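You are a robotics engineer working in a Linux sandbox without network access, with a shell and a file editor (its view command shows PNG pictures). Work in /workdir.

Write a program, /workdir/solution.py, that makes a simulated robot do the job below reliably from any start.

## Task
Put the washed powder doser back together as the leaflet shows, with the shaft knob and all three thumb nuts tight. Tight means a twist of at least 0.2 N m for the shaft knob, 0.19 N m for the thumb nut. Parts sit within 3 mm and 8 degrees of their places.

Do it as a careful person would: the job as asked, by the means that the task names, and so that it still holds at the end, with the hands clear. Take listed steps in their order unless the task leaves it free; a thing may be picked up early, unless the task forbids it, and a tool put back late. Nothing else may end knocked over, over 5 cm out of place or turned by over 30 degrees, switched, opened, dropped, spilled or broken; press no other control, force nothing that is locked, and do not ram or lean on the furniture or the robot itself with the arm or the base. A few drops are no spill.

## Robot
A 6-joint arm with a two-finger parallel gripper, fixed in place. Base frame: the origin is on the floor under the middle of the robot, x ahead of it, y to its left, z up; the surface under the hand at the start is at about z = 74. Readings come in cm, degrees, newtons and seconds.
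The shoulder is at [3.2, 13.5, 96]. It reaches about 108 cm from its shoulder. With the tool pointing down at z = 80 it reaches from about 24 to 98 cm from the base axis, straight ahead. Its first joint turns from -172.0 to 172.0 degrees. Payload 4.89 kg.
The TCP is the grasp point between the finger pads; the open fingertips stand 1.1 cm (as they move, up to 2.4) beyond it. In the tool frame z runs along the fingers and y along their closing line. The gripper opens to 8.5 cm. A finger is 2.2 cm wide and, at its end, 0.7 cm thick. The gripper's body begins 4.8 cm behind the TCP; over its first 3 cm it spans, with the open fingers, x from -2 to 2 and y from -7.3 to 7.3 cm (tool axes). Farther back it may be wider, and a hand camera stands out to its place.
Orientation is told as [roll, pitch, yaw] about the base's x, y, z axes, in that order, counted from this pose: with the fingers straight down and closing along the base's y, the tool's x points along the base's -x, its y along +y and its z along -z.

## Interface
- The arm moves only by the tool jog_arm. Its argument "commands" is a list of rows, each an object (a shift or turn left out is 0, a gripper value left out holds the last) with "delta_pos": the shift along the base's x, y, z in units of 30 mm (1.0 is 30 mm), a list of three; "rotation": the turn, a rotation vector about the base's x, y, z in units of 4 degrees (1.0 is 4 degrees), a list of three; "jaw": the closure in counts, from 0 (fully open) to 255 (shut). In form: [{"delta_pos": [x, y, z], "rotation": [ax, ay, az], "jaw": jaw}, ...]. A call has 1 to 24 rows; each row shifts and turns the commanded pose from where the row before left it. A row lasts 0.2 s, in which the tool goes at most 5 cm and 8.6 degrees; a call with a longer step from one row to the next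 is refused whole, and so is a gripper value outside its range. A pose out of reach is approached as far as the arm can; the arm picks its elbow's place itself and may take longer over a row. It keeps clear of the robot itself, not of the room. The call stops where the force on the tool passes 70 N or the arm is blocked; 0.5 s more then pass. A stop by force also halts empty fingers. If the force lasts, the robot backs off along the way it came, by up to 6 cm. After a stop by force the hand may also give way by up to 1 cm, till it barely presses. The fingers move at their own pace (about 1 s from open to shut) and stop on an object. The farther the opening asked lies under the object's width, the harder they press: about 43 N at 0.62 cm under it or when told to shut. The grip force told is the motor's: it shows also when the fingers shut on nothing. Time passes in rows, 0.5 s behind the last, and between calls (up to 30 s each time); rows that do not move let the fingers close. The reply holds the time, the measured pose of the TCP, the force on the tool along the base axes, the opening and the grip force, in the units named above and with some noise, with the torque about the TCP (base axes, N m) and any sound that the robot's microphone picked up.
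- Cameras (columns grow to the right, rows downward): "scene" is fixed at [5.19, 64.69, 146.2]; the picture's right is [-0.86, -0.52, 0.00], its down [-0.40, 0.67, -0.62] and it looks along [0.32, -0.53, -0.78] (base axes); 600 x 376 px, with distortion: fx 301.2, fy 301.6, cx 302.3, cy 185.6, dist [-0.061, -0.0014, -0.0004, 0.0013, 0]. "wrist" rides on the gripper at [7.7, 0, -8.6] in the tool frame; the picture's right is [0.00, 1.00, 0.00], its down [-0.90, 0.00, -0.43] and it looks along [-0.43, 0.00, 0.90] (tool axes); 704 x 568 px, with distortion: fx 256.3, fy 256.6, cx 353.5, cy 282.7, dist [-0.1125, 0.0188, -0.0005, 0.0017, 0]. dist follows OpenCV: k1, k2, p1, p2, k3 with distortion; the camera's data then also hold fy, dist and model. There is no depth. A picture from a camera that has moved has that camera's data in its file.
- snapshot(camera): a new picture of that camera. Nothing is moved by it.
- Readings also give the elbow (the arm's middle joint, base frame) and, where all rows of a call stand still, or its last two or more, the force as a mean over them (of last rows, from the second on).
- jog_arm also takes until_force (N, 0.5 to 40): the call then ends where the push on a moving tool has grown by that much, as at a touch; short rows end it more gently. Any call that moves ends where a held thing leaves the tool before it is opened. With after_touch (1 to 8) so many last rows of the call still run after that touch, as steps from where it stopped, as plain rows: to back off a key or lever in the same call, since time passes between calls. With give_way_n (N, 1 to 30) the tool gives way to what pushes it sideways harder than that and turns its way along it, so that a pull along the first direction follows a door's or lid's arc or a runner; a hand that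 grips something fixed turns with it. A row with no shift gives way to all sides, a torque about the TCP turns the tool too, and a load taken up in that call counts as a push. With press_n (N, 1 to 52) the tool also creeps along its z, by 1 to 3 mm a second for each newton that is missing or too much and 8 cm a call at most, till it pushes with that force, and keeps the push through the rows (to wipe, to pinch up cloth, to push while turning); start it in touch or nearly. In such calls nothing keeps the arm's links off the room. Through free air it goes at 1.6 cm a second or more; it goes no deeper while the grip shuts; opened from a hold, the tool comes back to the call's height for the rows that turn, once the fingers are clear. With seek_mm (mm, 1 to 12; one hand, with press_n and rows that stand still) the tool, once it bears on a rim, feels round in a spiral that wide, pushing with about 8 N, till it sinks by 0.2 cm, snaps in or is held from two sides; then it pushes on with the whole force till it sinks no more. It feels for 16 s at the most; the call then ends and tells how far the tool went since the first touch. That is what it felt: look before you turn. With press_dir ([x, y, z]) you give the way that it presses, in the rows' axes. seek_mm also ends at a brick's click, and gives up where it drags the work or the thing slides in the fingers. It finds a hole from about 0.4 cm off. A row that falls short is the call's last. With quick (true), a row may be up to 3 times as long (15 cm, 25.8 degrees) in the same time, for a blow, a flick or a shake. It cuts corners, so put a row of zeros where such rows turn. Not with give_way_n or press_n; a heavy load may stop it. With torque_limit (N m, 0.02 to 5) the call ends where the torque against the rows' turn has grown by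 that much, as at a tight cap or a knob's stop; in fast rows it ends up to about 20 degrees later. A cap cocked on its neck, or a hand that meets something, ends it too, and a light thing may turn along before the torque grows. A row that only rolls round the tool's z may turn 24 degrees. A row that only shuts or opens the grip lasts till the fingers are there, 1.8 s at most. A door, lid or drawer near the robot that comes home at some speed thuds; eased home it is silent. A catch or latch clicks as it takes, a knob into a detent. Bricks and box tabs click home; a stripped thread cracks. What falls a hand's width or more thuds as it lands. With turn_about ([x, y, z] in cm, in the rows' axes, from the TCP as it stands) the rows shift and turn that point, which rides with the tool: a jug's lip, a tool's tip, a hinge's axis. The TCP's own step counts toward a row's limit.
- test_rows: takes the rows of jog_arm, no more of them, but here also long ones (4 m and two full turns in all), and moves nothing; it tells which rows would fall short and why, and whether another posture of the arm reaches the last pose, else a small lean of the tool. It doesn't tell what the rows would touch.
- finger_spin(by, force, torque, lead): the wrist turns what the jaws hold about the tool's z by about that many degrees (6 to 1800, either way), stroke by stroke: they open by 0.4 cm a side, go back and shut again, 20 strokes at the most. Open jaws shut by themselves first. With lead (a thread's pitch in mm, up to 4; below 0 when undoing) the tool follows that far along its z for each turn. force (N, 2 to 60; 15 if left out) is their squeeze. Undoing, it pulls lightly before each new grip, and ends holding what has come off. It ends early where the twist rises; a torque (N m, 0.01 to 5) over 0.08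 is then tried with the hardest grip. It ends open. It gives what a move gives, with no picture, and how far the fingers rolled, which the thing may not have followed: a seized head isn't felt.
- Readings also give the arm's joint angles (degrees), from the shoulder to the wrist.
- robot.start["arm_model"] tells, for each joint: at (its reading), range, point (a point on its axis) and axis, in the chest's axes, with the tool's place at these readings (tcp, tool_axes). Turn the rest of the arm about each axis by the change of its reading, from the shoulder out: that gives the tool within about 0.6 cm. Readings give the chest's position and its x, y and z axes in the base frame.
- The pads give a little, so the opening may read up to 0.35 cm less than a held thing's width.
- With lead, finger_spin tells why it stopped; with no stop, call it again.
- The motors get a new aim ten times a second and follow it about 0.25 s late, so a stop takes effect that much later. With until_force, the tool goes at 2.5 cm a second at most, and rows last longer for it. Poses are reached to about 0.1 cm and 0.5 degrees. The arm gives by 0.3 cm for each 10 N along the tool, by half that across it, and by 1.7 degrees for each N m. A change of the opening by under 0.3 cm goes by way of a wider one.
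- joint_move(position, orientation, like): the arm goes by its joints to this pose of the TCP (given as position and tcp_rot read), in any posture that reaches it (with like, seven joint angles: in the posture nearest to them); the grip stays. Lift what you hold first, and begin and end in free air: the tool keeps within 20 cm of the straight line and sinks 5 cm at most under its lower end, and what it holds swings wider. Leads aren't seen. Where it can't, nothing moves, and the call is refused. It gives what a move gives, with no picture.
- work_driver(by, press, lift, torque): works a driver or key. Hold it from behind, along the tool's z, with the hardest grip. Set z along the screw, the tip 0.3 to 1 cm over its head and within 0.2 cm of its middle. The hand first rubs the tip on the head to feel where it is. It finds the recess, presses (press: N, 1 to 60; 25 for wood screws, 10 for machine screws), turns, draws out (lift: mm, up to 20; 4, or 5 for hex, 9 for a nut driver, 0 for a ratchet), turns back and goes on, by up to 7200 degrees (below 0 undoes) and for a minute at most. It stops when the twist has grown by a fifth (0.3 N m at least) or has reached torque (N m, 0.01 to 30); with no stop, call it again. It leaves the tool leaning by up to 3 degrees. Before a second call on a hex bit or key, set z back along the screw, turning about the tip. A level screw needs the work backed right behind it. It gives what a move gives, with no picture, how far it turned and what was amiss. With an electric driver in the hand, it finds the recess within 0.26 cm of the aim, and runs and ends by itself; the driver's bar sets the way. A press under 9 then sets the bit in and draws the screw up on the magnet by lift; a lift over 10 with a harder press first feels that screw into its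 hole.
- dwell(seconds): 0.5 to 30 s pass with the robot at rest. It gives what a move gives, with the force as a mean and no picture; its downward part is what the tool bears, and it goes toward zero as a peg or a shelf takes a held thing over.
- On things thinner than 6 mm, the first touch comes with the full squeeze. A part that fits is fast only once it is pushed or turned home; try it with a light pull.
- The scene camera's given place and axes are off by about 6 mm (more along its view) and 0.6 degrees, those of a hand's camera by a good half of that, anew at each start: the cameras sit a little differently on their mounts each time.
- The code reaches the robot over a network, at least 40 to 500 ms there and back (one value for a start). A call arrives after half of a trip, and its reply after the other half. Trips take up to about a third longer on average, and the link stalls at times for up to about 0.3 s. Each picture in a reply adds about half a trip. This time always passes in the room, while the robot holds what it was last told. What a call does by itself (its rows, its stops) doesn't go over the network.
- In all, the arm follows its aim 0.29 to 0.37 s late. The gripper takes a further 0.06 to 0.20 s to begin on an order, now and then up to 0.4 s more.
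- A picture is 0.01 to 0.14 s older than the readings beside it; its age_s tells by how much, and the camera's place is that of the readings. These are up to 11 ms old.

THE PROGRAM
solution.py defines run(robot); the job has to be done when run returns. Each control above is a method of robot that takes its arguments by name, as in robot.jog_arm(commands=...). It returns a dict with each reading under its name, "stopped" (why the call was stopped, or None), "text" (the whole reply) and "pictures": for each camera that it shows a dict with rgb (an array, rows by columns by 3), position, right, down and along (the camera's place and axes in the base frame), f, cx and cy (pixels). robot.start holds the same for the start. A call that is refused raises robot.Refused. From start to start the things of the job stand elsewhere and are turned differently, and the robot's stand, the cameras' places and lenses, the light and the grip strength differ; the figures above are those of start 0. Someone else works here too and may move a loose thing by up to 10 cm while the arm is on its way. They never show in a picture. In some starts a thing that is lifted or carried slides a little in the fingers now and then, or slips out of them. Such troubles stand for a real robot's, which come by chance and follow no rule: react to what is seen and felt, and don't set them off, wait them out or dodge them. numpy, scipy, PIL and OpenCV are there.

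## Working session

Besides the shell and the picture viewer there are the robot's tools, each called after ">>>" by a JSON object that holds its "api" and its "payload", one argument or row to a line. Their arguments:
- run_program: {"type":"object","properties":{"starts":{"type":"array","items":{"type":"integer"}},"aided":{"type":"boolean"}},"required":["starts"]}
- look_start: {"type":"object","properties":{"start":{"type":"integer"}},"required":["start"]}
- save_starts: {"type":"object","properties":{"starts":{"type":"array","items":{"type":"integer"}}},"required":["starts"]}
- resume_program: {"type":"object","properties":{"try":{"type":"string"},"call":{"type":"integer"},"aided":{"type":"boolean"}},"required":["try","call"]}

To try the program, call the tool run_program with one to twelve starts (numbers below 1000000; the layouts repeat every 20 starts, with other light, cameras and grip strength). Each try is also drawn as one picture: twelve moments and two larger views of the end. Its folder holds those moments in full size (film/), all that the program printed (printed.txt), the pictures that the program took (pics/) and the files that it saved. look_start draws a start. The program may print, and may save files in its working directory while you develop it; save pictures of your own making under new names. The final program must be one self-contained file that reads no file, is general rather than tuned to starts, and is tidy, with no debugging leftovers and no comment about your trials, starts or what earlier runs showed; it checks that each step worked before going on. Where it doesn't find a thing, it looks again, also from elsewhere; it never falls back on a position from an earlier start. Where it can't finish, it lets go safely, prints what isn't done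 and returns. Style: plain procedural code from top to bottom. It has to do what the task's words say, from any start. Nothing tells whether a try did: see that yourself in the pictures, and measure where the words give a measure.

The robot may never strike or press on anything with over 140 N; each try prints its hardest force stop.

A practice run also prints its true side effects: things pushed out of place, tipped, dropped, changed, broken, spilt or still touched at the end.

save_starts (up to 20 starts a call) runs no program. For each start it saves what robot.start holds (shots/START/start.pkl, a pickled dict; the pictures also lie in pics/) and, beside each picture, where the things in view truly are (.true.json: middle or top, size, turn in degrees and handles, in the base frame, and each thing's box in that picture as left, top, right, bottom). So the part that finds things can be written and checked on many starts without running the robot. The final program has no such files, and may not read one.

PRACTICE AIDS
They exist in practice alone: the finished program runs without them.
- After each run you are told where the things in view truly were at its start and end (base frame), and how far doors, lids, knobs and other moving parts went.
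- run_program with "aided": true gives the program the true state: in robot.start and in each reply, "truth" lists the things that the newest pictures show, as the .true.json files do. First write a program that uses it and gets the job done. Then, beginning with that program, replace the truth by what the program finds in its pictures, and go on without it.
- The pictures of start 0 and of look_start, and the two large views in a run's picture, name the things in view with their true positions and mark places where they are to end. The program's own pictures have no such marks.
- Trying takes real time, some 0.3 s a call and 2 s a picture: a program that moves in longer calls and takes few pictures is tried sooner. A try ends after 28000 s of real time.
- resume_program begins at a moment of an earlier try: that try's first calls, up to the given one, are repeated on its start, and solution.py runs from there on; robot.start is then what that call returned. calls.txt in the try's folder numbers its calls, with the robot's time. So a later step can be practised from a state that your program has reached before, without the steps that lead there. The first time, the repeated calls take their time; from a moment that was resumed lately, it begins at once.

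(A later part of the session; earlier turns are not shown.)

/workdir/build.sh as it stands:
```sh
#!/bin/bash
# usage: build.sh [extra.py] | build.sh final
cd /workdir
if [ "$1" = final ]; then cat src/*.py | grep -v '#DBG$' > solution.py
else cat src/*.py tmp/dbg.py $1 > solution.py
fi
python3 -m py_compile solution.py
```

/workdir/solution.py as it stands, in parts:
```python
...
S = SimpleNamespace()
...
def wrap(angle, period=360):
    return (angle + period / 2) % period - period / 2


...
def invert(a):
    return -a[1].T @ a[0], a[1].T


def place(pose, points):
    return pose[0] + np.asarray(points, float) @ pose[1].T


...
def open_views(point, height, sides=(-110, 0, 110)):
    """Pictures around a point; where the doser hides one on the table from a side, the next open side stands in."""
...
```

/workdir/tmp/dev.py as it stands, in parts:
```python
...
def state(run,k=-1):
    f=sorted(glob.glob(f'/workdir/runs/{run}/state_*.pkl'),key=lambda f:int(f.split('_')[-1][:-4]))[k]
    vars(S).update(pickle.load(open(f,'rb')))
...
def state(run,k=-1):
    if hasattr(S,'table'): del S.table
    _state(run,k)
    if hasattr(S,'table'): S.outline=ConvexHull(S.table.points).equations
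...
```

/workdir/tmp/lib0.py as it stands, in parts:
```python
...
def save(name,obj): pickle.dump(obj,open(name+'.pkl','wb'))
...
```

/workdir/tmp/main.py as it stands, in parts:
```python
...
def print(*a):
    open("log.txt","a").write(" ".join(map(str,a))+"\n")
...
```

>>> {"api": "resume_program", "payload": {
  "try": "037_start3014",
  "call": 510
}}

```text
start 3014: the program ran to its end; ended at 1275 s after 118 calls; force stops 0; side effects: do nut1 is still touched; picture: runs/041_start3014/film.png
truly, at the start (base frame, cm): white dosing disc middle [51.4, -24.7, 75.3], turned -42.0 degrees; blue dosing disc middle [34.7, -35.5, 75.1], turned -166.0 degrees; dosing sleeve middle [67.4, -18.7, 76.3], turned -159.0 degrees; dosing sleeve middle [72.7, -8.8, 76.3], turned 122.0 degrees; dosing sleeve middle [59.2, -11.5, 76.3], turned -19.0 degrees; dosing sleeve middle [85.0, 3.6, 76.3], turned -108.0 degrees; dosing sleeve middle [73.0, -29.0, 76.3], turned -41.0 degrees; dosing sleeve middle [54.7, -6.2, 76.3], turned -76.0 degrees; spacer ring middle [75.6, 11.2, 74.6], turned -70.0 degrees; powder wiper middle [25.3, -73.2, 75.1], turned 130.0 degrees; hopper bridge middle [61.6, -59.6, 74.5], turned 167.0 degrees; steel hopper middle [36.9, -63.7, 80.2], turned -126.0 degrees; lump screen middle [14.3, -61.7, 75.5], turned 153.0 degrees; hopper lid middle [23.0, -50.1, 75.5], turned -25.0 degrees; shaft knob middle [66.5, -4.2, 75.1], turned -44.0 degrees; thumb nut middle [78.9, -4.4, 74.8], turned -31.0 degrees
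truly, at the end (base frame, cm): white dosing disc middle [59.4, -38.2, 79.9], turned -74.0 degrees; blue dosing disc middle [59.4, -38.2, 83.5], turned -135.0 degrees; dosing sleeve middle [62.8, -41.5, 80.9], turned -175.0 degrees; dosing sleeve middle [56.0, -34.9, 80.9], turned 107.0 degrees; dosing sleeve middle [64.0, -36.9, 80.9], turned -108.0 degrees; dosing sleeve middle [58.3, -42.8, 80.9], turned 103.0 degrees; dosing sleeve middle [60.6, -33.5, 80.9], turned -73.0 degrees; dosing sleeve middle [54.8, -39.5, 80.9], turned -165.0 degrees; powder wiper middle [61.4, -30.4, 84.5], turned -137.0 degrees; hopper bridge middle [62.8, -41.6, 85.7], turned 45.0 degrees; steel hopper middle [36.9, -63.7, 80.2], turned -126.0 degrees; hopper lid middle [23.0, -50.1, 75.5], turned -25.0 degrees; shaft knob middle [59.4, -38.2, 85.7], turned 56.0 degrees; thumb nut middle [63.6, -28.3, 86.5], turned 41.0 degrees; thumb nut middle [74.9, -14.7, 78.3], turned 63.0 degrees; leaflet middle [92.4, -35.9, 87.3], turned -140.0 degrees
y(robot))
         ~~~~~~~^^^^^^^^^^^^
  File "solution.py", line 2270, in resumed
    for _ in range(5): fit_next("nut")
                       ~~~~~~~~^^^^^^^
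  File "solution.py", line 2148, in fit_next
    put(seat)
    ~~~^^^^^^
  File "solution.py", line 2269, in put
    def put(seat): raise Exception("ready to put")
                   ^^^^^^^^^^^^^^^^^^^^^^^^^^^^^^^
Exception: ready to put
```

```bash
cd /workdir; grep -v "steady" runs/041_start3014/log.txt | cut -c1-130 | sed 's/  */ /g' | head -48
```

```text
[31 t1065 p16] base [ 59.39 -38.21 74. ] -44.97 [-0.022 0.143 0.168 0.124 -0.186 0.363] 1
[31 t1065 p16] missed {}
[31 t1065 p16] CHECKPOINT 14
[31 t1065 p16] plan nut -inf
[31 t1065 p16] detour -0.51
[31 t1065 p16] take nut [ 64.5 -25.2 74. ] tilt 0 grip [1.45 0.64 2.29] 2.4 lean 66
[34 t1089 p17] remeasure nut [ 0.19 -0.01 0. ] [0. 0. 0.] 0.89
[36 t1091 p18] remeasure nut [ 0.01 -0.02 0. ] [ 0. 0. -0.] 0.89
[38 t1095 p18] down [-0.03 -0.04 0.03] [ 0.4 0.5 -0.4]
[40 t1097 p18] shut 2.42 32.6 [-0.02 -0.06 0.05] [-0.4 -0.3 -0.4]
[41 t1097 p19] remeasure nut [ 0. -0.12 0. ] [ 0. 0. -0.] 0.53
[41 t1097 p19] grip [0.05 0.11 0.02] [-0.3 0. -0.2]
[41 t1097 p19] way out [4.6 2. 0. ]
[46 t1109 p19] laid nut [ 75. -15. 74.] tilt 0 [ 0.04 -0.01 0.01] 2.42
[55 t1133 p22] recognise nut [ 75. -15. 74.8] -> [ 74.8 -15.2 74.8] tilt 179 0.74
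[55 t1133 p22] plan nut -inf
[55 t1133 p22] detour 0.26
[55 t1133 p22] take nut [ 74.8 -15.2 75.6] tilt 179 grip [-1.36 -0.03 -0.89] 2.4 lean 56
[63 t1156 p25] remeasure nut [ 0.03 -0.03 -0.02] [ 0.7 -1. -0.2] 0.86
[65 t1158 p26] remeasure nut [ 0. 0.01 -0.01] [-0.4 -0.2 -0.9] 0.89
[67 t1161 p26] down [-0.15 0.06 0.01] [ 0.5 -0.1 -0.1]
[69 t1164 p26] shut 2.46 32.5 [-0.15 0.07 0.02] [-0.6 -0.3 0.6]
[70 t1164 p27] grip [ 0.01 0.15 -0.04] [ 0.3 0.2 -0.2]
[73 t1174 p27] laid nut [ 74.3 -14.3 75.2] tilt 90 [-0.05 0.01 -0.08] 2.38
[81 t1194 p30] recognise nut [ 74.9 -14.9 75.2] -> [ 74.6 -15. 75.2] tilt 90 0.96
[81 t1194 p30] plan nut -inf
[81 t1194 p30] detour 0.51
[81 t1194 p30] take nut [ 74. -14.5 75.2] tilt 90 grip [-1.68 -0.06 2.18] 2.4 lean 35
[89 t1216 p33] remeasure nut [-0.01 0.01 0.01] [ 0.1 -0.2 -0.3] 0.45
[91 t1218 p34] remeasure nut [-0.01 -0. 0.02] [ 0.3 -0.6 0.4] 0.46
[93 t1222 p34] down [-0.16 0.02 -0. ] [ 0. -0.6 -0.6]
[95 t1224 p34] shut 2.48 33.4 [-0.15 0.01 0.01] [0.6 0. 0.8]
[96 t1224 p35] grip [ 0.02 -0.07 -0.11] [-0.2 -0.1 -0.2]
[99 t1235 p35] laid nut [ 75. -15. 74.] tilt 0 [-0.14 0.02 -0.11] 2.48
[108 t1258 p38] recognise nut [ 75. -15. 74.8] -> [ 75.1 -14.7 74.8] tilt 2 0.78
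[108 t1258 p38] plan nut 1.2
[108 t1258 p38] take nut [ 75.1 -14.7 74. ] tilt 0 grip [-0. -0. 2.85] 2.4 lean 0
[110 t1265 p39] remeasure nut [ 0.07 -0.02 0. ] [ 0. 0. -0.] 1.0
[112 t1267 p40] remeasure nut [-0.09 0.02 0. ] [ 0. 0. -0.] 0.93
[114 t1270 p40] down [ 0.03 -0.05 0.06] [ 0.4 -0.2 0. ]
[116 t1273 p40] shut 2.52 32.8 [ 0.07 0.05 -0.03] [ 0.5 -0.5 0.8]
[117 t1273 p41] remeasure nut [-0. 0.04 0. ] [ 0. 0. -0.] 1.0
[117 t1273 p41] grip [ 0.04 -0.05 -0.03] [ 0. 0.3 -0.1]
[118 t1275 p41] EXC Traceback (most recent call last): | File "solution.py", line 2235, in run | try: MAIN[0](Spy(robot)) | 
```

```bash
cd /workdir && cat > tmp/t_ov.py <<'E'
exec(open('tmp/dev.py').read())
state('029_start1214',14)
def shoot(p,yaw): return (place(invert(S.base),p).round(0).tolist(),round(wrap(yaw+45)))
for q in [(-5.6,12.6,.8),(-8,0,.8),(0,0,.8),(10,3,1.6),(-20,20,.8),(0,10,5)]: print(q,open_views(place(S.base,q),18))
E
python3 tmp/t_ov.py 2>&1 | tail -7 | cut -c1-200; ./build.sh final && python3 tmp/lint.py | cut -c1-150; grep -c "DBG\|pickle" solution.py; cp solution.py old/final_e.py; cp -r src old/src_13
```

```text
(-5.6, 12.6, 0.8) [([-6.0, 21.0, 19.0], -89), ([-20.0, 19.0, 17.0], -24), ([9.0, 20.0, 17.0], -154)]
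(-8, 0, 0.8) [([-17.0, 13.0, 17.0], -54), ([-24.0, -3.0, 17.0], 11), ([-19.0, -12.0, 17.0], 46)]
(0, 0, 0.8) [([1.0, 8.0, 19.0], -101), ([-8.0, -1.0, 19.0], 9), ([4.0, -7.0, 19.0], 119)]
(10, 3, 1.6) [([11.0, 11.0, 20.0], -100), ([7.0, -5.0, 20.0], 70), ([14.0, -4.0, 20.0], 120)]
(-20, 20, 0.8) [([-22.0, 28.0, 19.0], -76), ([-27.0, 15.0, 19.0], 34), ([-13.0, 15.0, 19.0], 144)]
(0, 10, 5) [([0.0, 18.0, 23.0], -92), ([-8.0, 8.0, 23.0], 18), ([5.0, 4.0, 23.0], 128)]
attrs never read set()
unused top ['run']
undefined {'fault', 'hitch'}
long [] 2166
['    pale, table, light = pale_colour(colour), table_colour(colour), np.log(colour.sum(-1) + 30)', '    light = np.log(colour[..., 0] + colour[..., 2
0
```

>>> {"api": "run_program", "payload": {
  "starts": [4014,4016,4000,4001,4003,4005,4007,4009,4010,4011]
}}

```text
start 4014: the program ran to its end; ended at 1035 s after 506 calls; force stops 0; side effects: none; picture: runs/042_start4014/film.png
truly, at the start (base frame, cm): white dosing disc middle [51.4, -24.7, 75.3], turned -42.0 degrees; blue dosing disc middle [34.7, -35.5, 75.1], turned -166.0 degrees; dosing sleeve middle [67.4, -18.7, 76.3], turned -159.0 degrees; dosing sleeve middle [72.7, -8.8, 76.3], turned 122.0 degrees; dosing sleeve middle [59.2, -11.5, 76.3], turned -19.0 degrees; dosing sleeve middle [85.0, 3.5, 76.3], turned -108.0 degrees; dosing sleeve middle [73.0, -29.0, 76.3], turned -41.0 degrees; dosing sleeve middle [54.7, -6.2, 76.3], turned -76.0 degrees; spacer ring middle [75.6, 11.2, 74.6], turned -70.0 degrees; powder wiper middle [25.3, -73.2, 75.1], turned 130.0 degrees; hopper bridge middle [61.6, -59.6, 74.5], turned 167.0 degrees; steel hopper middle [36.8, -63.7, 80.2], turned -126.0 degrees; lump screen middle [14.3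, -61.7, 75.5], turned 153.0 degrees; hopper lid middle [23.0, -50.1, 75.5], turned -25.0 degrees; shaft knob middle [66.5, -4.2, 75.1], turned -44.0 degrees; thumb nut middle [78.9, -4.4, 74.8], turned -31.0 degrees
truly, at the end (base frame, cm): white dosing disc middle [59.4, -38.2, 79.9], turned -75.0 degrees; blue dosing disc middle [59.4, -38.2, 83.5], turned -135.0 degrees; dosing sleeve middle [64.0, -36.9, 80.9], turned -98.0 degrees; dosing sleeve middle [56.0, -34.8, 80.9], turned 107.0 degrees; dosing sleeve middle [60.5, -33.6, 80.9], turned -62.0 degrees; dosing sleeve middle [58.1, -42.8, 80.9], turned -167.0 degrees; dosing sleeve middle [54.7, -39.4, 80.9], turned -169.0 degrees; powder wiper middle [61.6, -30.5, 84.5], turned -133.0 degrees; hopper bridge middle [62.8, -41.6, 85.7], turned 45.0 degrees; steel hopper middle [62.7, -41.6, 89.0], turned -94.0 degrees; hopper lid middle [62.8, -41.5, 95.5], turned 19.0 degrees; shaft knob middle [59.4, -38.2, 85.7], turned 53.0 degrees; thumb nut middle [63.6, -28.3, 86.5], turned 106.0 degrees; thumb nut middle [55.7, -48.7, 87.0], turned 9.0 degrees; thumb nut middle [69.9, -34.5, 87.0], turned 3.0 degrees; leaflet middle [92.4, -35.9, 87.3], turned -140.0 degrees
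sleeve: it isn't where it was
The doser is assembled.

start 4016: the program ran to its end; ended at 1732 s after 858 calls; force stops 0; side effects: none; picture: runs/042_start4016/film.png
truly, at the start (base frame, cm): white dosing disc middle [63.3, 3.1, 75.3], turned -21.0 degrees; blue dosing disc middle [34.4, -30.7, 75.1], turned -146.0 degrees; dosing sleeve middle [43.6, -6.7, 76.3], turned 46.0 degrees; dosing sleeve middle [84.0, 8.1, 76.3], turned 31.0 degrees; dosing sleeve middle [75.0, 20.5, 76.3], turned -172.0 degrees; dosing sleeve middle [71.7, -12.0, 76.3], turned 27.0 degrees; dosing sleeve middle [86.9, -7.1, 76.3], turned 156.0 degrees; dosing sleeve middle [80.4, 0.2, 76.3], turned -179.0 degrees; spacer ring middle [88.5, 4.2, 74.6], turned 46.0 degrees; powder wiper middle [39.1, -14.2, 75.1], turned 13.0 degrees; hopper bridge middle [49.5, -15.2, 74.5], turned -136.0 degrees; steel hopper middle [59.6, -50.3, 79.6], turned -94.0 degrees; lump screen middle [27.8, -62.5, 75.5], turned -8.0 degrees; hopper lid middle [15.8, -39.2, 75.5], turned -134.0 degrees; shaft knob middle [77.2, 10.1, 75.1], turned 12.0 degrees; thumb nut middle [77.9, -11.2, 74.8], turned 50.0 degrees
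truly, at the end (base frame, cm): white dosing disc middle [62.9, -27.6, 79.9], turned -76.0 degrees; blue dosing disc middle [62.9, -27.6, 83.5], turned -136.0 degrees; dosing sleeve middle [67.6, -26.5, 80.9], turned 105.0 degrees; dosing sleeve middle [59.6, -24.2, 80.9], turned 73.0 degrees; dosing sleeve middle [61.6, -32.1, 80.9], turned -148.0 degrees; dosing sleeve middle [64.3, -23.0, 80.9], turned 107.0 degrees; dosing sleeve middle [58.3, -28.8, 80.9], turned 48.0 degrees; powder wiper middle [65.0, -19.8, 84.5], turned -135.0 degrees; hopper bridge middle [66.3, -31.0, 85.7], turned 45.0 degrees; steel hopper middle [66.3, -31.0, 89.0], turned -79.0 degrees; hopper lid middle [66.4, -31.1, 95.5], turned -89.0 degrees; shaft knob middle [62.9, -27.6, 85.7], turned 133.0 degrees; thumb nut middle [67.2, -17.7, 86.5], turned 161.0 degrees; thumb nut middle [59.3, -38.0, 87.0], turned 108.0 degrees; thumb nut middle [73.4, -23.9, 87.0], turned -100.0 degrees; leaflet middle [96.5, -28.1, 87.3], turned -138.0 degrees
sleeve: the move ended early (stopped in row 20: the held thing left the tool; the commanded pose is now the measured one)
sleeve: the move ended early (stopped in row 8: the held thing left the tool; the commanded pose is now the measured one)
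nut: it slipped out of the fingers
nut: the move ended early (stopped in row 11: the held thing left the tool; the commanded pose is now the measured one)
The doser is assembled.

start 4000: the program ran to its end; ended at 1056 s after 539 calls; force stops 0; side effects: none; picture: runs/042_start4000/film.png
truly, at the start (base frame, cm): white dosing disc middle [39.6, 47.3, 75.3], turned -94.0 degrees; blue dosing disc middle [36.7, 1.8, 75.1], turned 87.0 degrees; dosing sleeve middle [27.4, 56.7, 76.3], turned 74.0 degrees; dosing sleeve middle [42.5, 60.5, 76.3], turned 53.0 degrees; dosing sleeve middle [61.1, 54.0, 76.3], turned -167.0 degrees; dosing sleeve middle [53.8, 53.5, 76.3], turned -54.0 degrees; dosing sleeve middle [56.3, 41.1, 76.3], turned 133.0 degrees; dosing sleeve middle [60.7, 59.9, 76.3], turned -114.0 degrees; spacer ring middle [50.6, 73.3, 74.6], turned 169.0 degrees; powder wiper middle [51.7, 7.1, 75.6], turned 11.0 degrees; hopper bridge middle [39.6, 26.0, 74.5], turned -98.0 degrees; steel hopper middle [64.3, 10.4, 79.6], turned -153.0 degrees; lump screen middle [43.9, -18.2, 75.5], turned -1.0 degrees; hopper lid middle [30.4, -14.2, 75.5], turned 2.0 degrees; shaft knob middle [33.6, 72.8, 75.1], turned 75.0 degrees; thumb nut middle [48.3, 59.3, 74.8], turned 4.0 degrees
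truly, at the end (base frame, cm): white dosing disc middle [54.0, 25.0, 79.9], turned -150.0 degrees; blue dosing disc middle [54.0, 25.0, 83.5], turned 90.0 degrees; dosing sleeve middle [56.4, 20.8, 80.9], turned -90.0 degrees; dosing sleeve middle [51.6, 20.9, 80.9], turned 99.0 degrees; dosing sleeve middle [51.6, 29.2, 80.9], turned 140.0 degrees; dosing sleeve middle [56.4, 29.1, 80.9], turned -9.0 degrees; dosing sleeve middle [49.3, 25.0, 80.9], turned -144.0 degrees; powder wiper middle [50.0, 32.0, 84.5], turned -90.0 degrees; hopper bridge middle [58.8, 25.0, 85.7], turned 90.0 degrees; steel hopper middle [58.8, 25.0, 89.0], turned -139.0 degrees; hopper lid middle [58.7, 25.0, 95.5], turned 77.0 degrees; shaft knob middle [54.0, 25.0, 85.7], turned 175.0 degrees; thumb nut middle [58.8, 35.0, 87.0], turned 117.0 degrees; thumb nut middle [50.0, 35.0, 86.5], turned -34.0 degrees; thumb nut middle [58.8, 15.0, 87.0], turned -37.0 degrees; leaflet middle [76.9, 46.7, 87.3], turned -95.0 degrees
sleeve: it isn't where it was
The doser is assembled.

start 4001: the program ran to its end; ended at 1024 s after 548 calls; force stops 0; side effects: none; picture: runs/042_start4001/film.png
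truly, at the start (base frame, cm): white dosing disc middle [61.9, -1.3, 75.3], turned -132.0 degrees; blue dosing disc middle [28.7, -36.6, 75.1], turned -128.0 degrees; dosing sleeve middle [68.0, -41.5, 76.3], turned -143.0 degrees; dosing sleeve middle [44.1, -23.0, 76.3], turned 143.0 degrees; dosing sleeve middle [49.6, -18.5, 76.3], turned 28.0 degrees; dosing sleeve middle [74.9, -10.2, 76.3], turned -116.0 degrees; dosing sleeve middle [68.1, -16.5, 76.3], turned 159.0 degrees; dosing sleeve middle [67.7, 13.8, 76.3], turned -173.0 degrees; spacer ring middle [74.0, -19.5, 74.6], turned -82.0 degrees; powder wiper middle [59.8, -50.0, 75.1], turned -178.0 degrees; hopper bridge middle [41.6, -13.6, 74.5], turned 44.0 degrees; steel hopper middle [33.6, -54.4, 80.2], turned -135.0 degrees; lump screen middle [25.1, -67.8, 75.5], turned 149.0 degrees; hopper lid middle [10.6, -49.0, 75.5], turned -159.0 degrees; shaft knob middle [87.6, -10.4, 75.1], turned 140.0 degrees; thumb nut middle [78.3, 10.7, 74.8], turned -157.0 degrees
truly, at the end (base frame, cm): white dosing disc middle [59.4, -31.1, 79.9], turned -135.0 degrees; blue dosing disc middle [59.4, -31.1, 83.5], turned -75.0 degrees; dosing sleeve middle [56.0, -27.7, 80.9], turned 158.0 degrees; dosing sleeve middle [64.1, -29.9, 80.9], turned 104.0 degrees; dosing sleeve middle [54.8, -32.3, 80.9], turned 137.0 degrees; dosing sleeve middle [60.7, -26.5, 80.9], turned 99.0 degrees; dosing sleeve middle [58.2, -35.7, 80.9], turned 128.0 degrees; powder wiper middle [61.4, -23.3, 84.5], turned -137.0 degrees; hopper bridge middle [62.8, -34.5, 85.7], turned -135.0 degrees; steel hopper middle [62.8, -34.5, 89.0], turned -105.0 degrees; hopper lid middle [62.8, -34.4, 95.5], turned -99.0 degrees;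 shaft knob middle [59.4, -31.1, 85.7], turned -112.0 degrees; thumb nut middle [55.7, -41.6, 87.0], turned -74.0 degrees; thumb nut middle [69.9, -27.4, 87.0], turned 148.0 degrees; thumb nut middle [63.6, -21.2, 86.5], turned -139.0 degrees; leaflet middle [92.5, -31.6, 87.3], turned -136.0 degrees
The doser is assembled.

start 4003: the program ran to its end; ended at 1033 s after 514 calls; force stops 0; side effects: none; picture: runs/042_start4003/film.png
truly, at the start (base frame, cm): white dosing disc middle [69.2, -3.2, 75.3], turned 46.0 degrees; blue dosing disc middle [31.6, -28.0, 75.1], turned -137.0 degrees; dosing sleeve middle [44.5, -10.2, 76.3], turned 112.0 degrees; dosing sleeve middle [77.1, -20.3, 76.3], turned -177.0 degrees; dosing sleeve middle [83.1, -7.8, 76.3], turned -85.0 degrees; dosing sleeve middle [55.4, 3.0, 76.3], turned 110.0 degrees; dosing sleeve middle [74.2, 10.9, 76.3], turned 76.0 degrees; dosing sleeve middle [85.2, 0.9, 76.3], turned 106.0 degrees; spacer ring middle [79.0, 15.8, 74.6], turned -175.0 degrees; powder wiper middle [44.3, -38.3, 75.7], turned -118.0 degrees; hopper bridge middle [53.2, -18.5, 74.5], turned -118.0 degrees; steel hopper middle [55.6, -44.6, 79.6], turned 72.0 degrees; lump screen middle [27.7, -53.9, 75.5], turned -147.0 degrees; hopper lid middle [18.0, -40.7, 75.5], turned -123.0 degrees; shaft knob middle [94.5, 10.1, 75.1], turned -92.0 degrees; thumb nut middle [89.4, -15.3, 74.8], turned 74.0 degrees
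truly, at the end (base frame, cm): white dosing disc middle [62.9, -27.6, 79.9], turned 43.0 degrees; blue dosing disc middle [62.9, -27.6, 83.5], turned -137.0 degrees; dosing sleeve middle [67.6, -26.5, 80.9], turned 172.0 degrees; dosing sleeve middle [64.3, -23.0, 80.9], turned -134.0 degrees; dosing sleeve middle [59.6, -24.1, 80.9], turned 109.0 degrees; dosing sleeve middle [61.5, -32.2, 80.9], turned 13.0 degrees; dosing sleeve middle [58.3, -28.7, 80.9], turned -1.0 degrees; powder wiper middle [65.0, -19.8, 84.5], turned -135.0 degrees; hopper bridge middle [66.3, -30.9, 85.7], turned 45.0 degrees; steel hopper middle [66.4, -31.0, 89.0], turned 87.0 degrees; hopper lid middle [66.3, -31.1, 95.5], turned -78.0 degrees; shaft knob middle [62.9, -27.6, 85.7], turned 8.0 degrees; thumb nut middle [67.2, -17.7, 86.5], turned 161.0 degrees; thumb nut middle [59.2, -38.1, 87.0], turned 81.0 degrees; thumb nut middle [73.4, -23.9, 87.0], turned 4.0 degrees; leaflet middle [97.6, -26.4, 87.3], turned -134.0 degrees
The doser is assembled.

start 4005: the program ran to its end; ended at 1563 s after 745 calls; force stops 0; side effects: none; picture: runs/042_start4005/film.png
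truly, at the start (base frame, cm): white dosing disc middle [71.9, 4.9, 75.3], turned -122.0 degrees; blue dosing disc middle [35.2, -26.5, 75.1], turned -136.0 degrees; dosing sleeve middle [87.3, -13.8, 76.3], turned -12.0 degrees; dosing sleeve middle [56.8, -0.8, 76.3], turned 166.0 degrees; dosing sleeve middle [93.1, -9.4, 76.3], turned 145.0 degrees; dosing sleeve middle [42.4, -10.5, 76.3], turned -41.0 degrees; dosing sleeve middle [80.7, -10.0, 76.3], turned -148.0 degrees; dosing sleeve middle [82.0, -19.1, 76.3], turned 162.0 degrees; spacer ring middle [91.7, 28.7, 74.6], turned -10.0 degrees; powder wiper middle [55.0, -56.8, 75.1], turned 109.0 degrees; hopper bridge middle [57.3, -12.2, 74.5], turned -139.0 degrees; steel hopper middle [60.0, -39.2, 79.6], turned 61.0 degrees; lump screen middle [31.8, -44.9, 75.5], turned -150.0 degrees; hopper lid middle [19.8, -35.4, 75.5], turned -95.0 degrees; shaft knob middle [89.8, 20.6, 75.1], turned -11.0 degrees; thumb nut middle [50.1, -10.7, 74.8], turned 159.0 degrees
truly, at the end (base frame, cm): white dosing disc middle [66.5, -24.0, 79.9], turned -135.0 degrees; blue dosing disc middle [66.5, -24.1, 83.5], turned -135.0 degrees; dosing sleeve middle [67.7, -19.4, 80.9], turned -45.0 degrees; dosing sleeve middle [65.2, -28.6, 80.9], turned -45.0 degrees; dosing sleeve middle [61.8, -25.2, 80.9], turned -149.0 degrees; dosing sleeve middle [63.1, -20.7, 80.9], turned -29.0 degrees; dosing sleeve middle [71.1, -22.9, 80.9], turned -90.0 degrees; powder wiper middle [68.5, -16.2, 84.5], turned -137.0 degrees; hopper bridge middle [69.8, -27.5, 85.7], turned 45.0 degrees; steel hopper middle [69.9, -27.4, 89.0], turned 66.0 degrees; hopper lid middle [69.9, -27.4, 95.5], turned -35.0 degrees; shaft knob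 middle [66.5, -24.1, 85.7], turned 66.0 degrees; thumb nut middle [70.7, -14.2, 86.5], turned -80.0 degrees; thumb nut middle [62.8, -34.5, 87.0], turned 62.0 degrees; thumb nut middle [76.9, -20.4, 87.0], turned -25.0 degrees; leaflet middle [100.3, -23.6, 87.3], turned -132.0 degrees
ring: it isn't where it was
sleeve: the move ended early (stopped in row 14: the held thing left the tool; the commanded pose is now the measured one)
sleeve: the move ended early (stopped in row 8: the held thing left the tool; the commanded pose is now the measured one)
The doser is assembled.

start 4007: the program ran to its end; ended at 1106 s after 587 calls; force stops 0; side effects: none; picture: runs/042_start4007/film.png
truly, at the start (base frame, cm): white dosing disc middle [58.8, -7.4, 75.3], turned -145.0 degrees; blue dosing disc middle [18.4, -36.0, 75.1], turned -144.0 degrees; dosing sleeve middle [62.3, -20.9, 76.3], turned 139.0 degrees; dosing sleeve middle [71.8, 17.3, 76.3], turned 144.0 degrees; dosing sleeve middle [79.1, -3.8, 76.3], turned -156.0 degrees; dosing sleeve middle [68.9, -16.4, 76.3], turned 156.0 degrees; dosing sleeve middle [70.5, -25.1, 76.3], turned 99.0 degrees; dosing sleeve middle [56.9, 7.9, 76.3], turned 67.0 degrees; spacer ring middle [73.5, -0.2, 74.6], turned 156.0 degrees; powder wiper middle [45.5, -49.5, 75.1], turned 52.0 degrees; hopper bridge middle [43.6, -23.6, 74.5], turned -141.0 degrees; steel hopper middle [38.4, -62.4, 79.6], turned 131.0 degrees; lump screen middle [13.1, -54.6, 75.5], turned 116.0 degrees; hopper lid middle [25.9, -20.4, 75.5], turned -159.0 degrees; shaft knob middle [83.8, 2.5, 75.1], turned -97.0 degrees; thumb nut middle [43.9, -8.9, 74.8], turned 45.0 degrees
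truly, at the end (base frame, cm): white dosing disc middle [52.3, -31.1, 79.9], turned 166.0 degrees; blue dosing disc middle [52.3, -31.1, 83.5], turned -135.0 degrees; dosing sleeve middle [51.2, -35.8, 80.9], turned 85.0 degrees; dosing sleeve middle [48.9, -27.8, 80.9], turned -155.0 degrees; dosing sleeve middle [53.5, -26.5, 80.9], turned 111.0 degrees; dosing sleeve middle [57.0, -29.8, 80.9], turned 160.0 degrees; dosing sleeve middle [47.7, -32.5, 80.9], turned -53.0 degrees; powder wiper middle [54.4, -23.4, 84.5], turned -134.0 degrees; hopper bridge middle [55.8, -34.5, 85.7], turned 45.0 degrees; steel hopper middle [55.8, -34.5, 89.0], turned 160.0 degrees; hopper lid middle [55.9, -34.5, 95.5], turned -129.0 degrees; shaft knob middle [52.3, -31.1, 85.7], turned -130.0 degrees; thumb nut middle [56.6, -21.2, 86.5], turned 164.0 degrees; thumb nut middle [48.6, -41.6, 87.0], turned -34.0 degrees; thumb nut middle [62.8, -27.4, 87.0], turned 102.0 degrees; leaflet middle [85.0, -34.1, 87.3], turned -130.0 degrees
white disc: it isn't where it was
The doser is assembled.

start 4009: the program ran to its end; ended at 1247 s after 613 calls; force stops 0; side effects: none; picture: runs/042_start4009/film.png
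truly, at the start (base frame, cm): white dosing disc middle [50.9, -5.0, 75.3], turned -135.0 degrees; blue dosing disc middle [23.4, -30.3, 75.1], turned 77.0 degrees; dosing sleeve middle [28.5, -16.3, 76.3], turned -35.0 degrees; dosing sleeve middle [61.0, -26.2, 76.3], turned 111.0 degrees; dosing sleeve middle [58.8, -16.2, 76.3], turned 49.0 degrees; dosing sleeve middle [78.9, -9.9, 76.3], turned 138.0 degrees; dosing sleeve middle [49.6, -19.6, 76.3], turned -147.0 degrees; dosing sleeve middle [66.6, -15.9, 76.3], turned -69.0 degrees; spacer ring middle [76.1, 7.5, 74.6], turned -37.0 degrees; powder wiper middle [30.5, -46.6, 75.7], turned -100.0 degrees; hopper bridge middle [39.1, -18.9, 74.5], turned -45.0 degrees; steel hopper middle [38.1, -54.8, 79.6], turned 147.0 degrees; lump screen middle [13.8, -66.0, 75.5], turned -39.0 degrees; hopper lid middle [13.3, -45.2, 75.5], turned -127.0 degrees; shaft knob middle [60.6, 3.4, 75.1], turned 82.0 degrees; thumb nut middle [69.2, -20.8, 74.8], turned -27.0 degrees
truly, at the end (base frame, cm): white dosing disc middle [48.8, -34.6, 79.9], turned 164.0 degrees; blue dosing disc middle [48.8, -34.6, 83.5], turned 105.0 degrees; dosing sleeve middle [44.1, -35.8, 80.9], turned -95.0 degrees; dosing sleeve middle [53.4, -33.5, 80.9], turned -41.0 degrees; dosing sleeve middle [47.4, -39.2, 80.9], turned 8.0 degrees; dosing sleeve middle [50.1, -30.0, 80.9], turned -179.0 degrees; dosing sleeve middle [45.5, -31.2, 80.9], turned -55.0 degrees; powder wiper middle [50.8, -26.9, 84.5], turned -136.0 degrees; hopper bridge middle [52.1, -38.1, 85.7], turned -135.0 degrees; steel hopper middle [52.1, -38.1, 89.0], turned 163.0 degrees; hopper lid middle [52.1, -38.0, 95.5], turned -67.0 degrees; shaft knob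 middle [48.8, -34.7, 85.7], turned 172.0 degrees; thumb nut middle [59.2, -31.0, 87.0], turned 84.0 degrees; thumb nut middle [45.1, -45.1, 87.0], turned -138.0 degrees; thumb nut middle [53.0, -24.8, 86.5], turned 101.0 degrees; wiper rest middle [29.9, -45.8, 74.8], turned -150.0 degrees
white disc: it isn't where it was
sleeve: the move ended early (stopped in row 7: the held thing left the tool; the commanded pose is now the measured one)
sleeve: the move ended early (stopped in row 9: the held thing left the tool; the commanded pose is now the measured one)
The doser is assembled.

start 4010: the program ran to its end; ended at 1471 s after 663 calls; force stops 0; side effects: none; picture: runs/042_start4010/film.png
truly, at the start (base frame, cm): white dosing disc middle [58.5, 7.6, 75.3], turned 50.0 degrees; blue dosing disc middle [27.4, -26.0, 75.1], turned 142.0 degrees; dosing sleeve middle [72.5, 18.6, 76.3], turned -114.0 degrees; dosing sleeve middle [91.9, 2.0, 76.3], turned 105.0 degrees; dosing sleeve middle [87.6, 15.1, 76.3], turned -44.0 degrees; dosing sleeve middle [68.5, -33.8, 76.3], turned 170.0 degrees; dosing sleeve middle [74.0, 8.5, 76.3], turned 20.0 degrees; dosing sleeve middle [86.3, 6.5, 76.3], turned 77.0 degrees; spacer ring middle [82.3, -7.3, 74.6], turned 111.0 degrees; powder wiper middle [41.2, -8.8, 75.1], turned -127.0 degrees; hopper bridge middle [49.7, -16.0, 74.5], turned -123.0 degrees; steel hopper middle [54.1, -49.3, 79.6], turned -4.0 degrees; lump screen middle [23.5, -45.3, 75.5], turned -112.0 degrees; hopper lid middle [15.0, -35.8, 75.5], turned -135.0 degrees; shaft knob middle [78.9, 15.4, 75.1], turned 113.0 degrees; thumb nut middle [78.6, 23.4, 74.8], turned -23.0 degrees
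truly, at the end (base frame, cm): white dosing disc middle [59.4, -24.0, 79.9], turned 45.0 degrees; blue dosing disc middle [59.4, -24.1, 83.5], turned 165.0 degrees; dosing sleeve middle [54.8, -25.2, 80.9], turned -81.0 degrees; dosing sleeve middle [56.0, -20.6, 80.9], turned 112.0 degrees; dosing sleeve middle [58.1, -28.6, 80.9], turned -105.0 degrees; dosing sleeve middle [64.1, -22.8, 80.9], turned 49.0 degrees; dosing sleeve middle [60.7, -19.4, 80.9], turned 16.0 degrees; powder wiper middle [61.4, -16.3, 84.5], turned -136.0 degrees; hopper bridge middle [62.7, -27.4, 85.7], turned 45.0 degrees; steel hopper middle [62.7, -27.4, 89.0], turned 11.0 degrees; hopper lid middle [62.7, -27.5, 95.5], turned -90.0 degrees; shaft knob middle [59.4, -24.1, 85.7], turned -149.0 degrees; thumb nut middle [55.7, -34.5, 87.0], turned 43.0 degrees; thumb nut middle [69.9, -20.4, 87.0], turned -66.0 degrees; thumb nut middle [63.6, -14.2, 86.5], turned -137.0 degrees; wiper rest middle [40.3, -34.7, 74.8], turned -135.0 degrees
knob: the move ended early (stopped in row 9: the held thing left the tool; the commanded pose is now the measured one)
knob: the move ended early (stopped in row 8: the held thing left the tool; the commanded pose is now the measured one)
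nut: it isn't where it was
The doser is assembled.

start 4011: the program ran to its end; ended at 1289 s after 619 calls; force stops 0; side effects: none; picture: runs/042_start4011/film.png
truly, at the start (base frame, cm): white dosing disc middle [53.8, -2.9, 75.3], turned -132.0 degrees; blue dosing disc middle [21.3, -33.7, 75.1], turned -126.0 degrees; dosing sleeve middle [68.6, -9.5, 76.3], turned 170.0 degrees; dosing sleeve middle [41.5, 0.2, 76.3], turned -136.0 degrees; dosing sleeve middle [72.1, 13.3, 76.3], turned -93.0 degrees; dosing sleeve middle [75.5, -2.8, 76.3], turned 121.0 degrees; dosing sleeve middle [61.5, -15.6, 76.3], turned 156.0 degrees; dosing sleeve middle [73.4, -16.3, 76.3], turned 91.0 degrees; spacer ring middle [59.2, 7.7, 74.6], turned 108.0 degrees; powder wiper middle [35.6, -42.2, 75.6], turned 128.0 degrees; hopper bridge middle [32.0, -11.2, 74.5], turned 47.0 degrees; steel hopper middle [43.0, -52.2, 79.6], turned -19.0 degrees; lump screen middle [40.1, -24.1, 75.5], turned 84.0 degrees; hopper lid middle [9.8, -54.4, 75.5], turned -108.0 degrees; shaft knob middle [85.9, -3.7, 75.1], turned 28.0 degrees; thumb nut middle [66.1, 19.6, 74.8], turned -151.0 degrees
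truly, at the end (base frame, cm): white dosing disc middle [52.3, -31.1, 79.9], turned -135.0 degrees; blue dosing disc middle [52.4, -31.1, 83.5], turned -75.0 degrees; dosing sleeve middle [53.6, -26.5, 80.9], turned 125.0 degrees; dosing sleeve middle [49.0, -27.7, 80.9], turned -136.0 degrees; dosing sleeve middle [51.1, -35.8, 80.9], turned -155.0 degrees; dosing sleeve middle [47.7, -32.4, 80.9], turned 16.0 degrees; dosing sleeve middle [57.0, -29.9, 80.9], turned 151.0 degrees; powder wiper middle [54.4, -23.4, 84.5], turned -135.0 degrees; hopper bridge middle [55.8, -34.5, 85.7], turned -135.0 degrees; steel hopper middle [55.8, -34.6, 89.0], turned -4.0 degrees; hopper lid middle [55.8, -34.5, 95.5], turned -48.0 degrees; shaft knob middle [52.3, -31.1, 85.7], turned -126.0 degrees; thumb nut middle [48.6, -41.6, 87.0], turned -71.0 degrees; thumb nut middle [62.8, -27.4, 87.0], turned 132.0 degrees; thumb nut middle [56.6, -21.2, 86.5], turned -139.0 degrees; wiper rest middle [35.5, -40.8, 74.8], turned -137.0 degrees
knob: the move ended early (stopped in row 9: the held thing left the tool; the commanded pose is now the measured one)
knob: the move ended early (stopped in row 18: the held thing left the tool; the commanded pose is now the measured one)
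The doser is assembled.
```

```bash
cd /workdir && cmp solution.py old/final_e.py && echo same && python3 -m py_compile solution.py && wc -l solution.py && ls -d runs/042_* && ls runs/042_start4016 && for d in runs/042_*; do echo "== $d"; cat $d/printed.txt | tail -15; done
```

```text
same
2166 solution.py
runs/042_start4000
runs/042_start4001
runs/042_start4003
runs/042_start4005
runs/042_start4007
runs/042_start4009
runs/042_start4010
runs/042_start4011
runs/042_start4014
runs/042_start4016
calls.txt
film
film.png
pics
printed.txt
solution.py
== runs/042_start4000
sleeve: it isn't where it was
The doser is assembled.
== runs/042_start4001
The doser is assembled.
== runs/042_start4003
The doser is assembled.
== runs/042_start4005
ring: it isn't where it was
sleeve: the move ended early (stopped in row 14: the held thing left the tool; the commanded pose is now the measured one)
sleeve: the move ended early (stopped in row 8: the held thing left the tool; the commanded pose is now the measured one)
The doser is assembled.
== runs/042_start4007
white disc: it isn't where it was
The doser is assembled.
== runs/042_start4009
white disc: it isn't where it was
sleeve: the move ended early (stopped in row 7: the held thing left the tool; the commanded pose is now the measured one)
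sleeve: the move ended early (stopped in row 9: the held thing left the tool; the commanded pose is now the measured one)
The doser is assembled.
== runs/042_start4010
knob: the move ended early (stopped in row 9: the held thing left the tool; the commanded pose is now the measured one)
knob: the move ended early (stopped in row 8: the held thing left the tool; the commanded pose is now the measured one)
nut: it isn't where it was
The doser is assembled.
== runs/042_start4011
knob: the move ended early (stopped in row 9: the held thing left the tool; the commanded pose is now the measured one)
knob: the move ended early (stopped in row 18: the held thing left the tool; the commanded pose is now the measured one)
The doser is assembled.
== runs/042_start4014
sleeve: it isn't where it was
The doser is assembled.
== runs/042_start4016
sleeve: the move ended early (stopped in row 20: the held thing left the tool; the commanded pose is now the measured one)
sleeve: the move ended early (stopped in row 8: the held thing left the tool; the commanded pose is now the measured one)
nut: it slipped out of the fingers
nut: the move ended early (stopped in row 11: the held thing left the tool; the commanded pose is now the measured one)
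The doser is assembled.
```

View /workdir/runs/042_start4016/film.png

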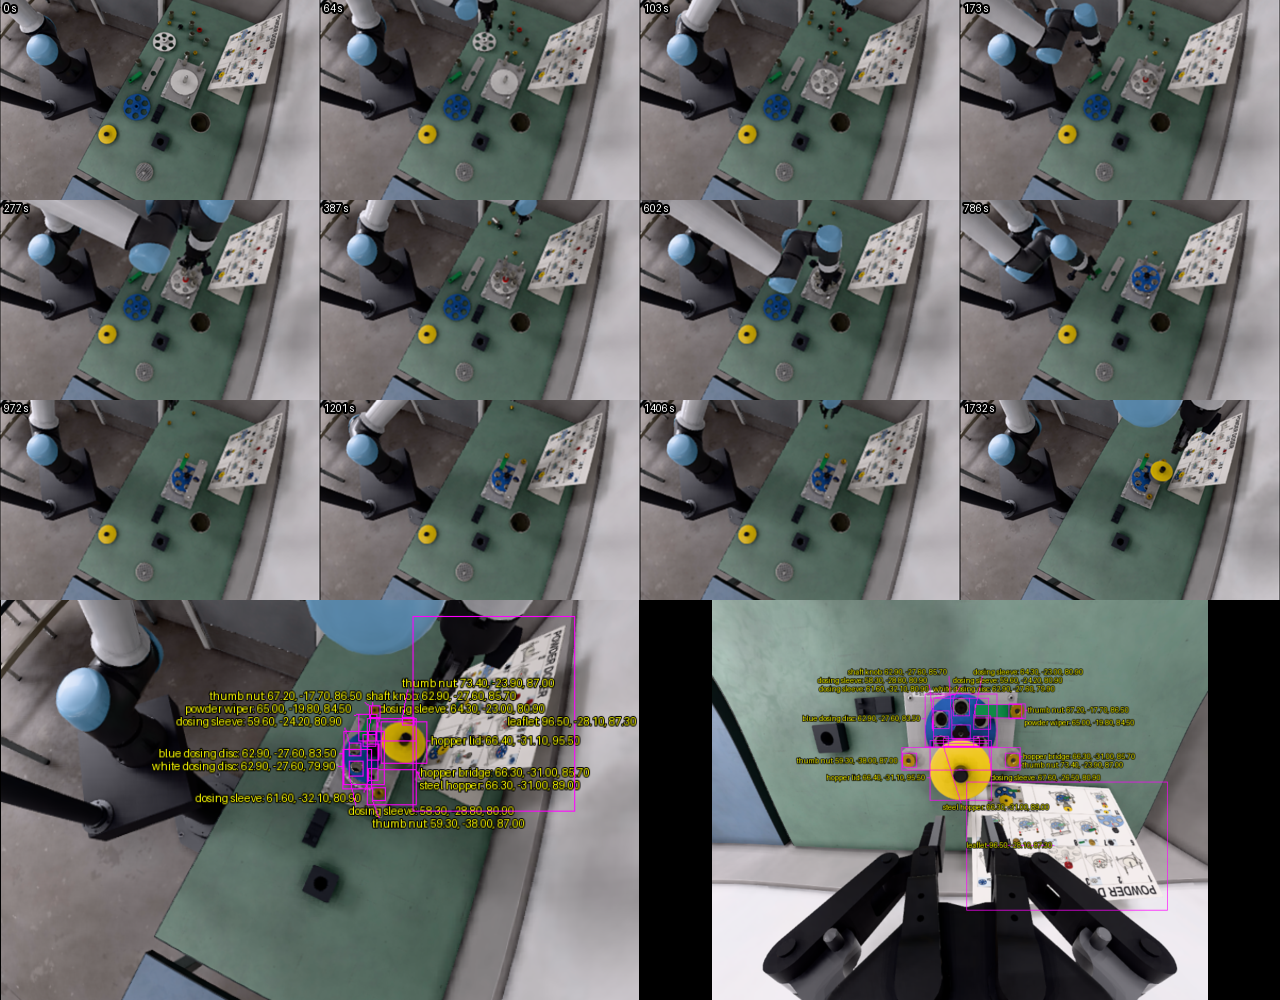

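```bash
cd /workdir && ls runs/042_start4016/film && python3 -c "
from PIL import Image
im=Image.open('runs/042_start4016/film.png'); print(im.size)
s=im.size[0]/1280
c=im.crop([int(v*s) for v in (130,660,640,870)]); c=c.resize((c.width*3,c.height*3),Image.LANCZOS); c.save('/tmp/end_zoom_4016.png')
"
```

```text
00_0s.png
01_64s.png
02_103s.png
03_173s.png
04_277s.png
05_387s.png
06_602s.png
07_786s.png
08_972s.png
09_1201s.png
10_1406s.png
11_1732s.png
(1280, 1000)
```

View /tmp/end_zoom_4016.png

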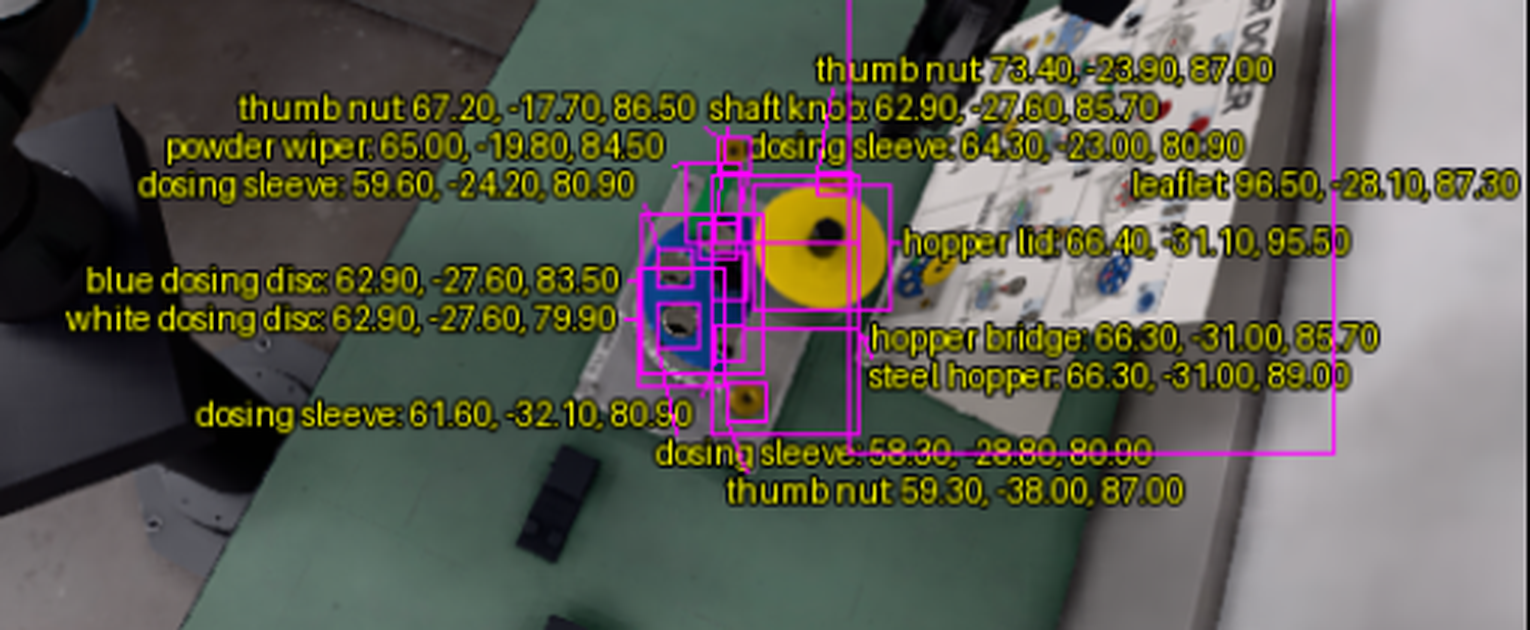

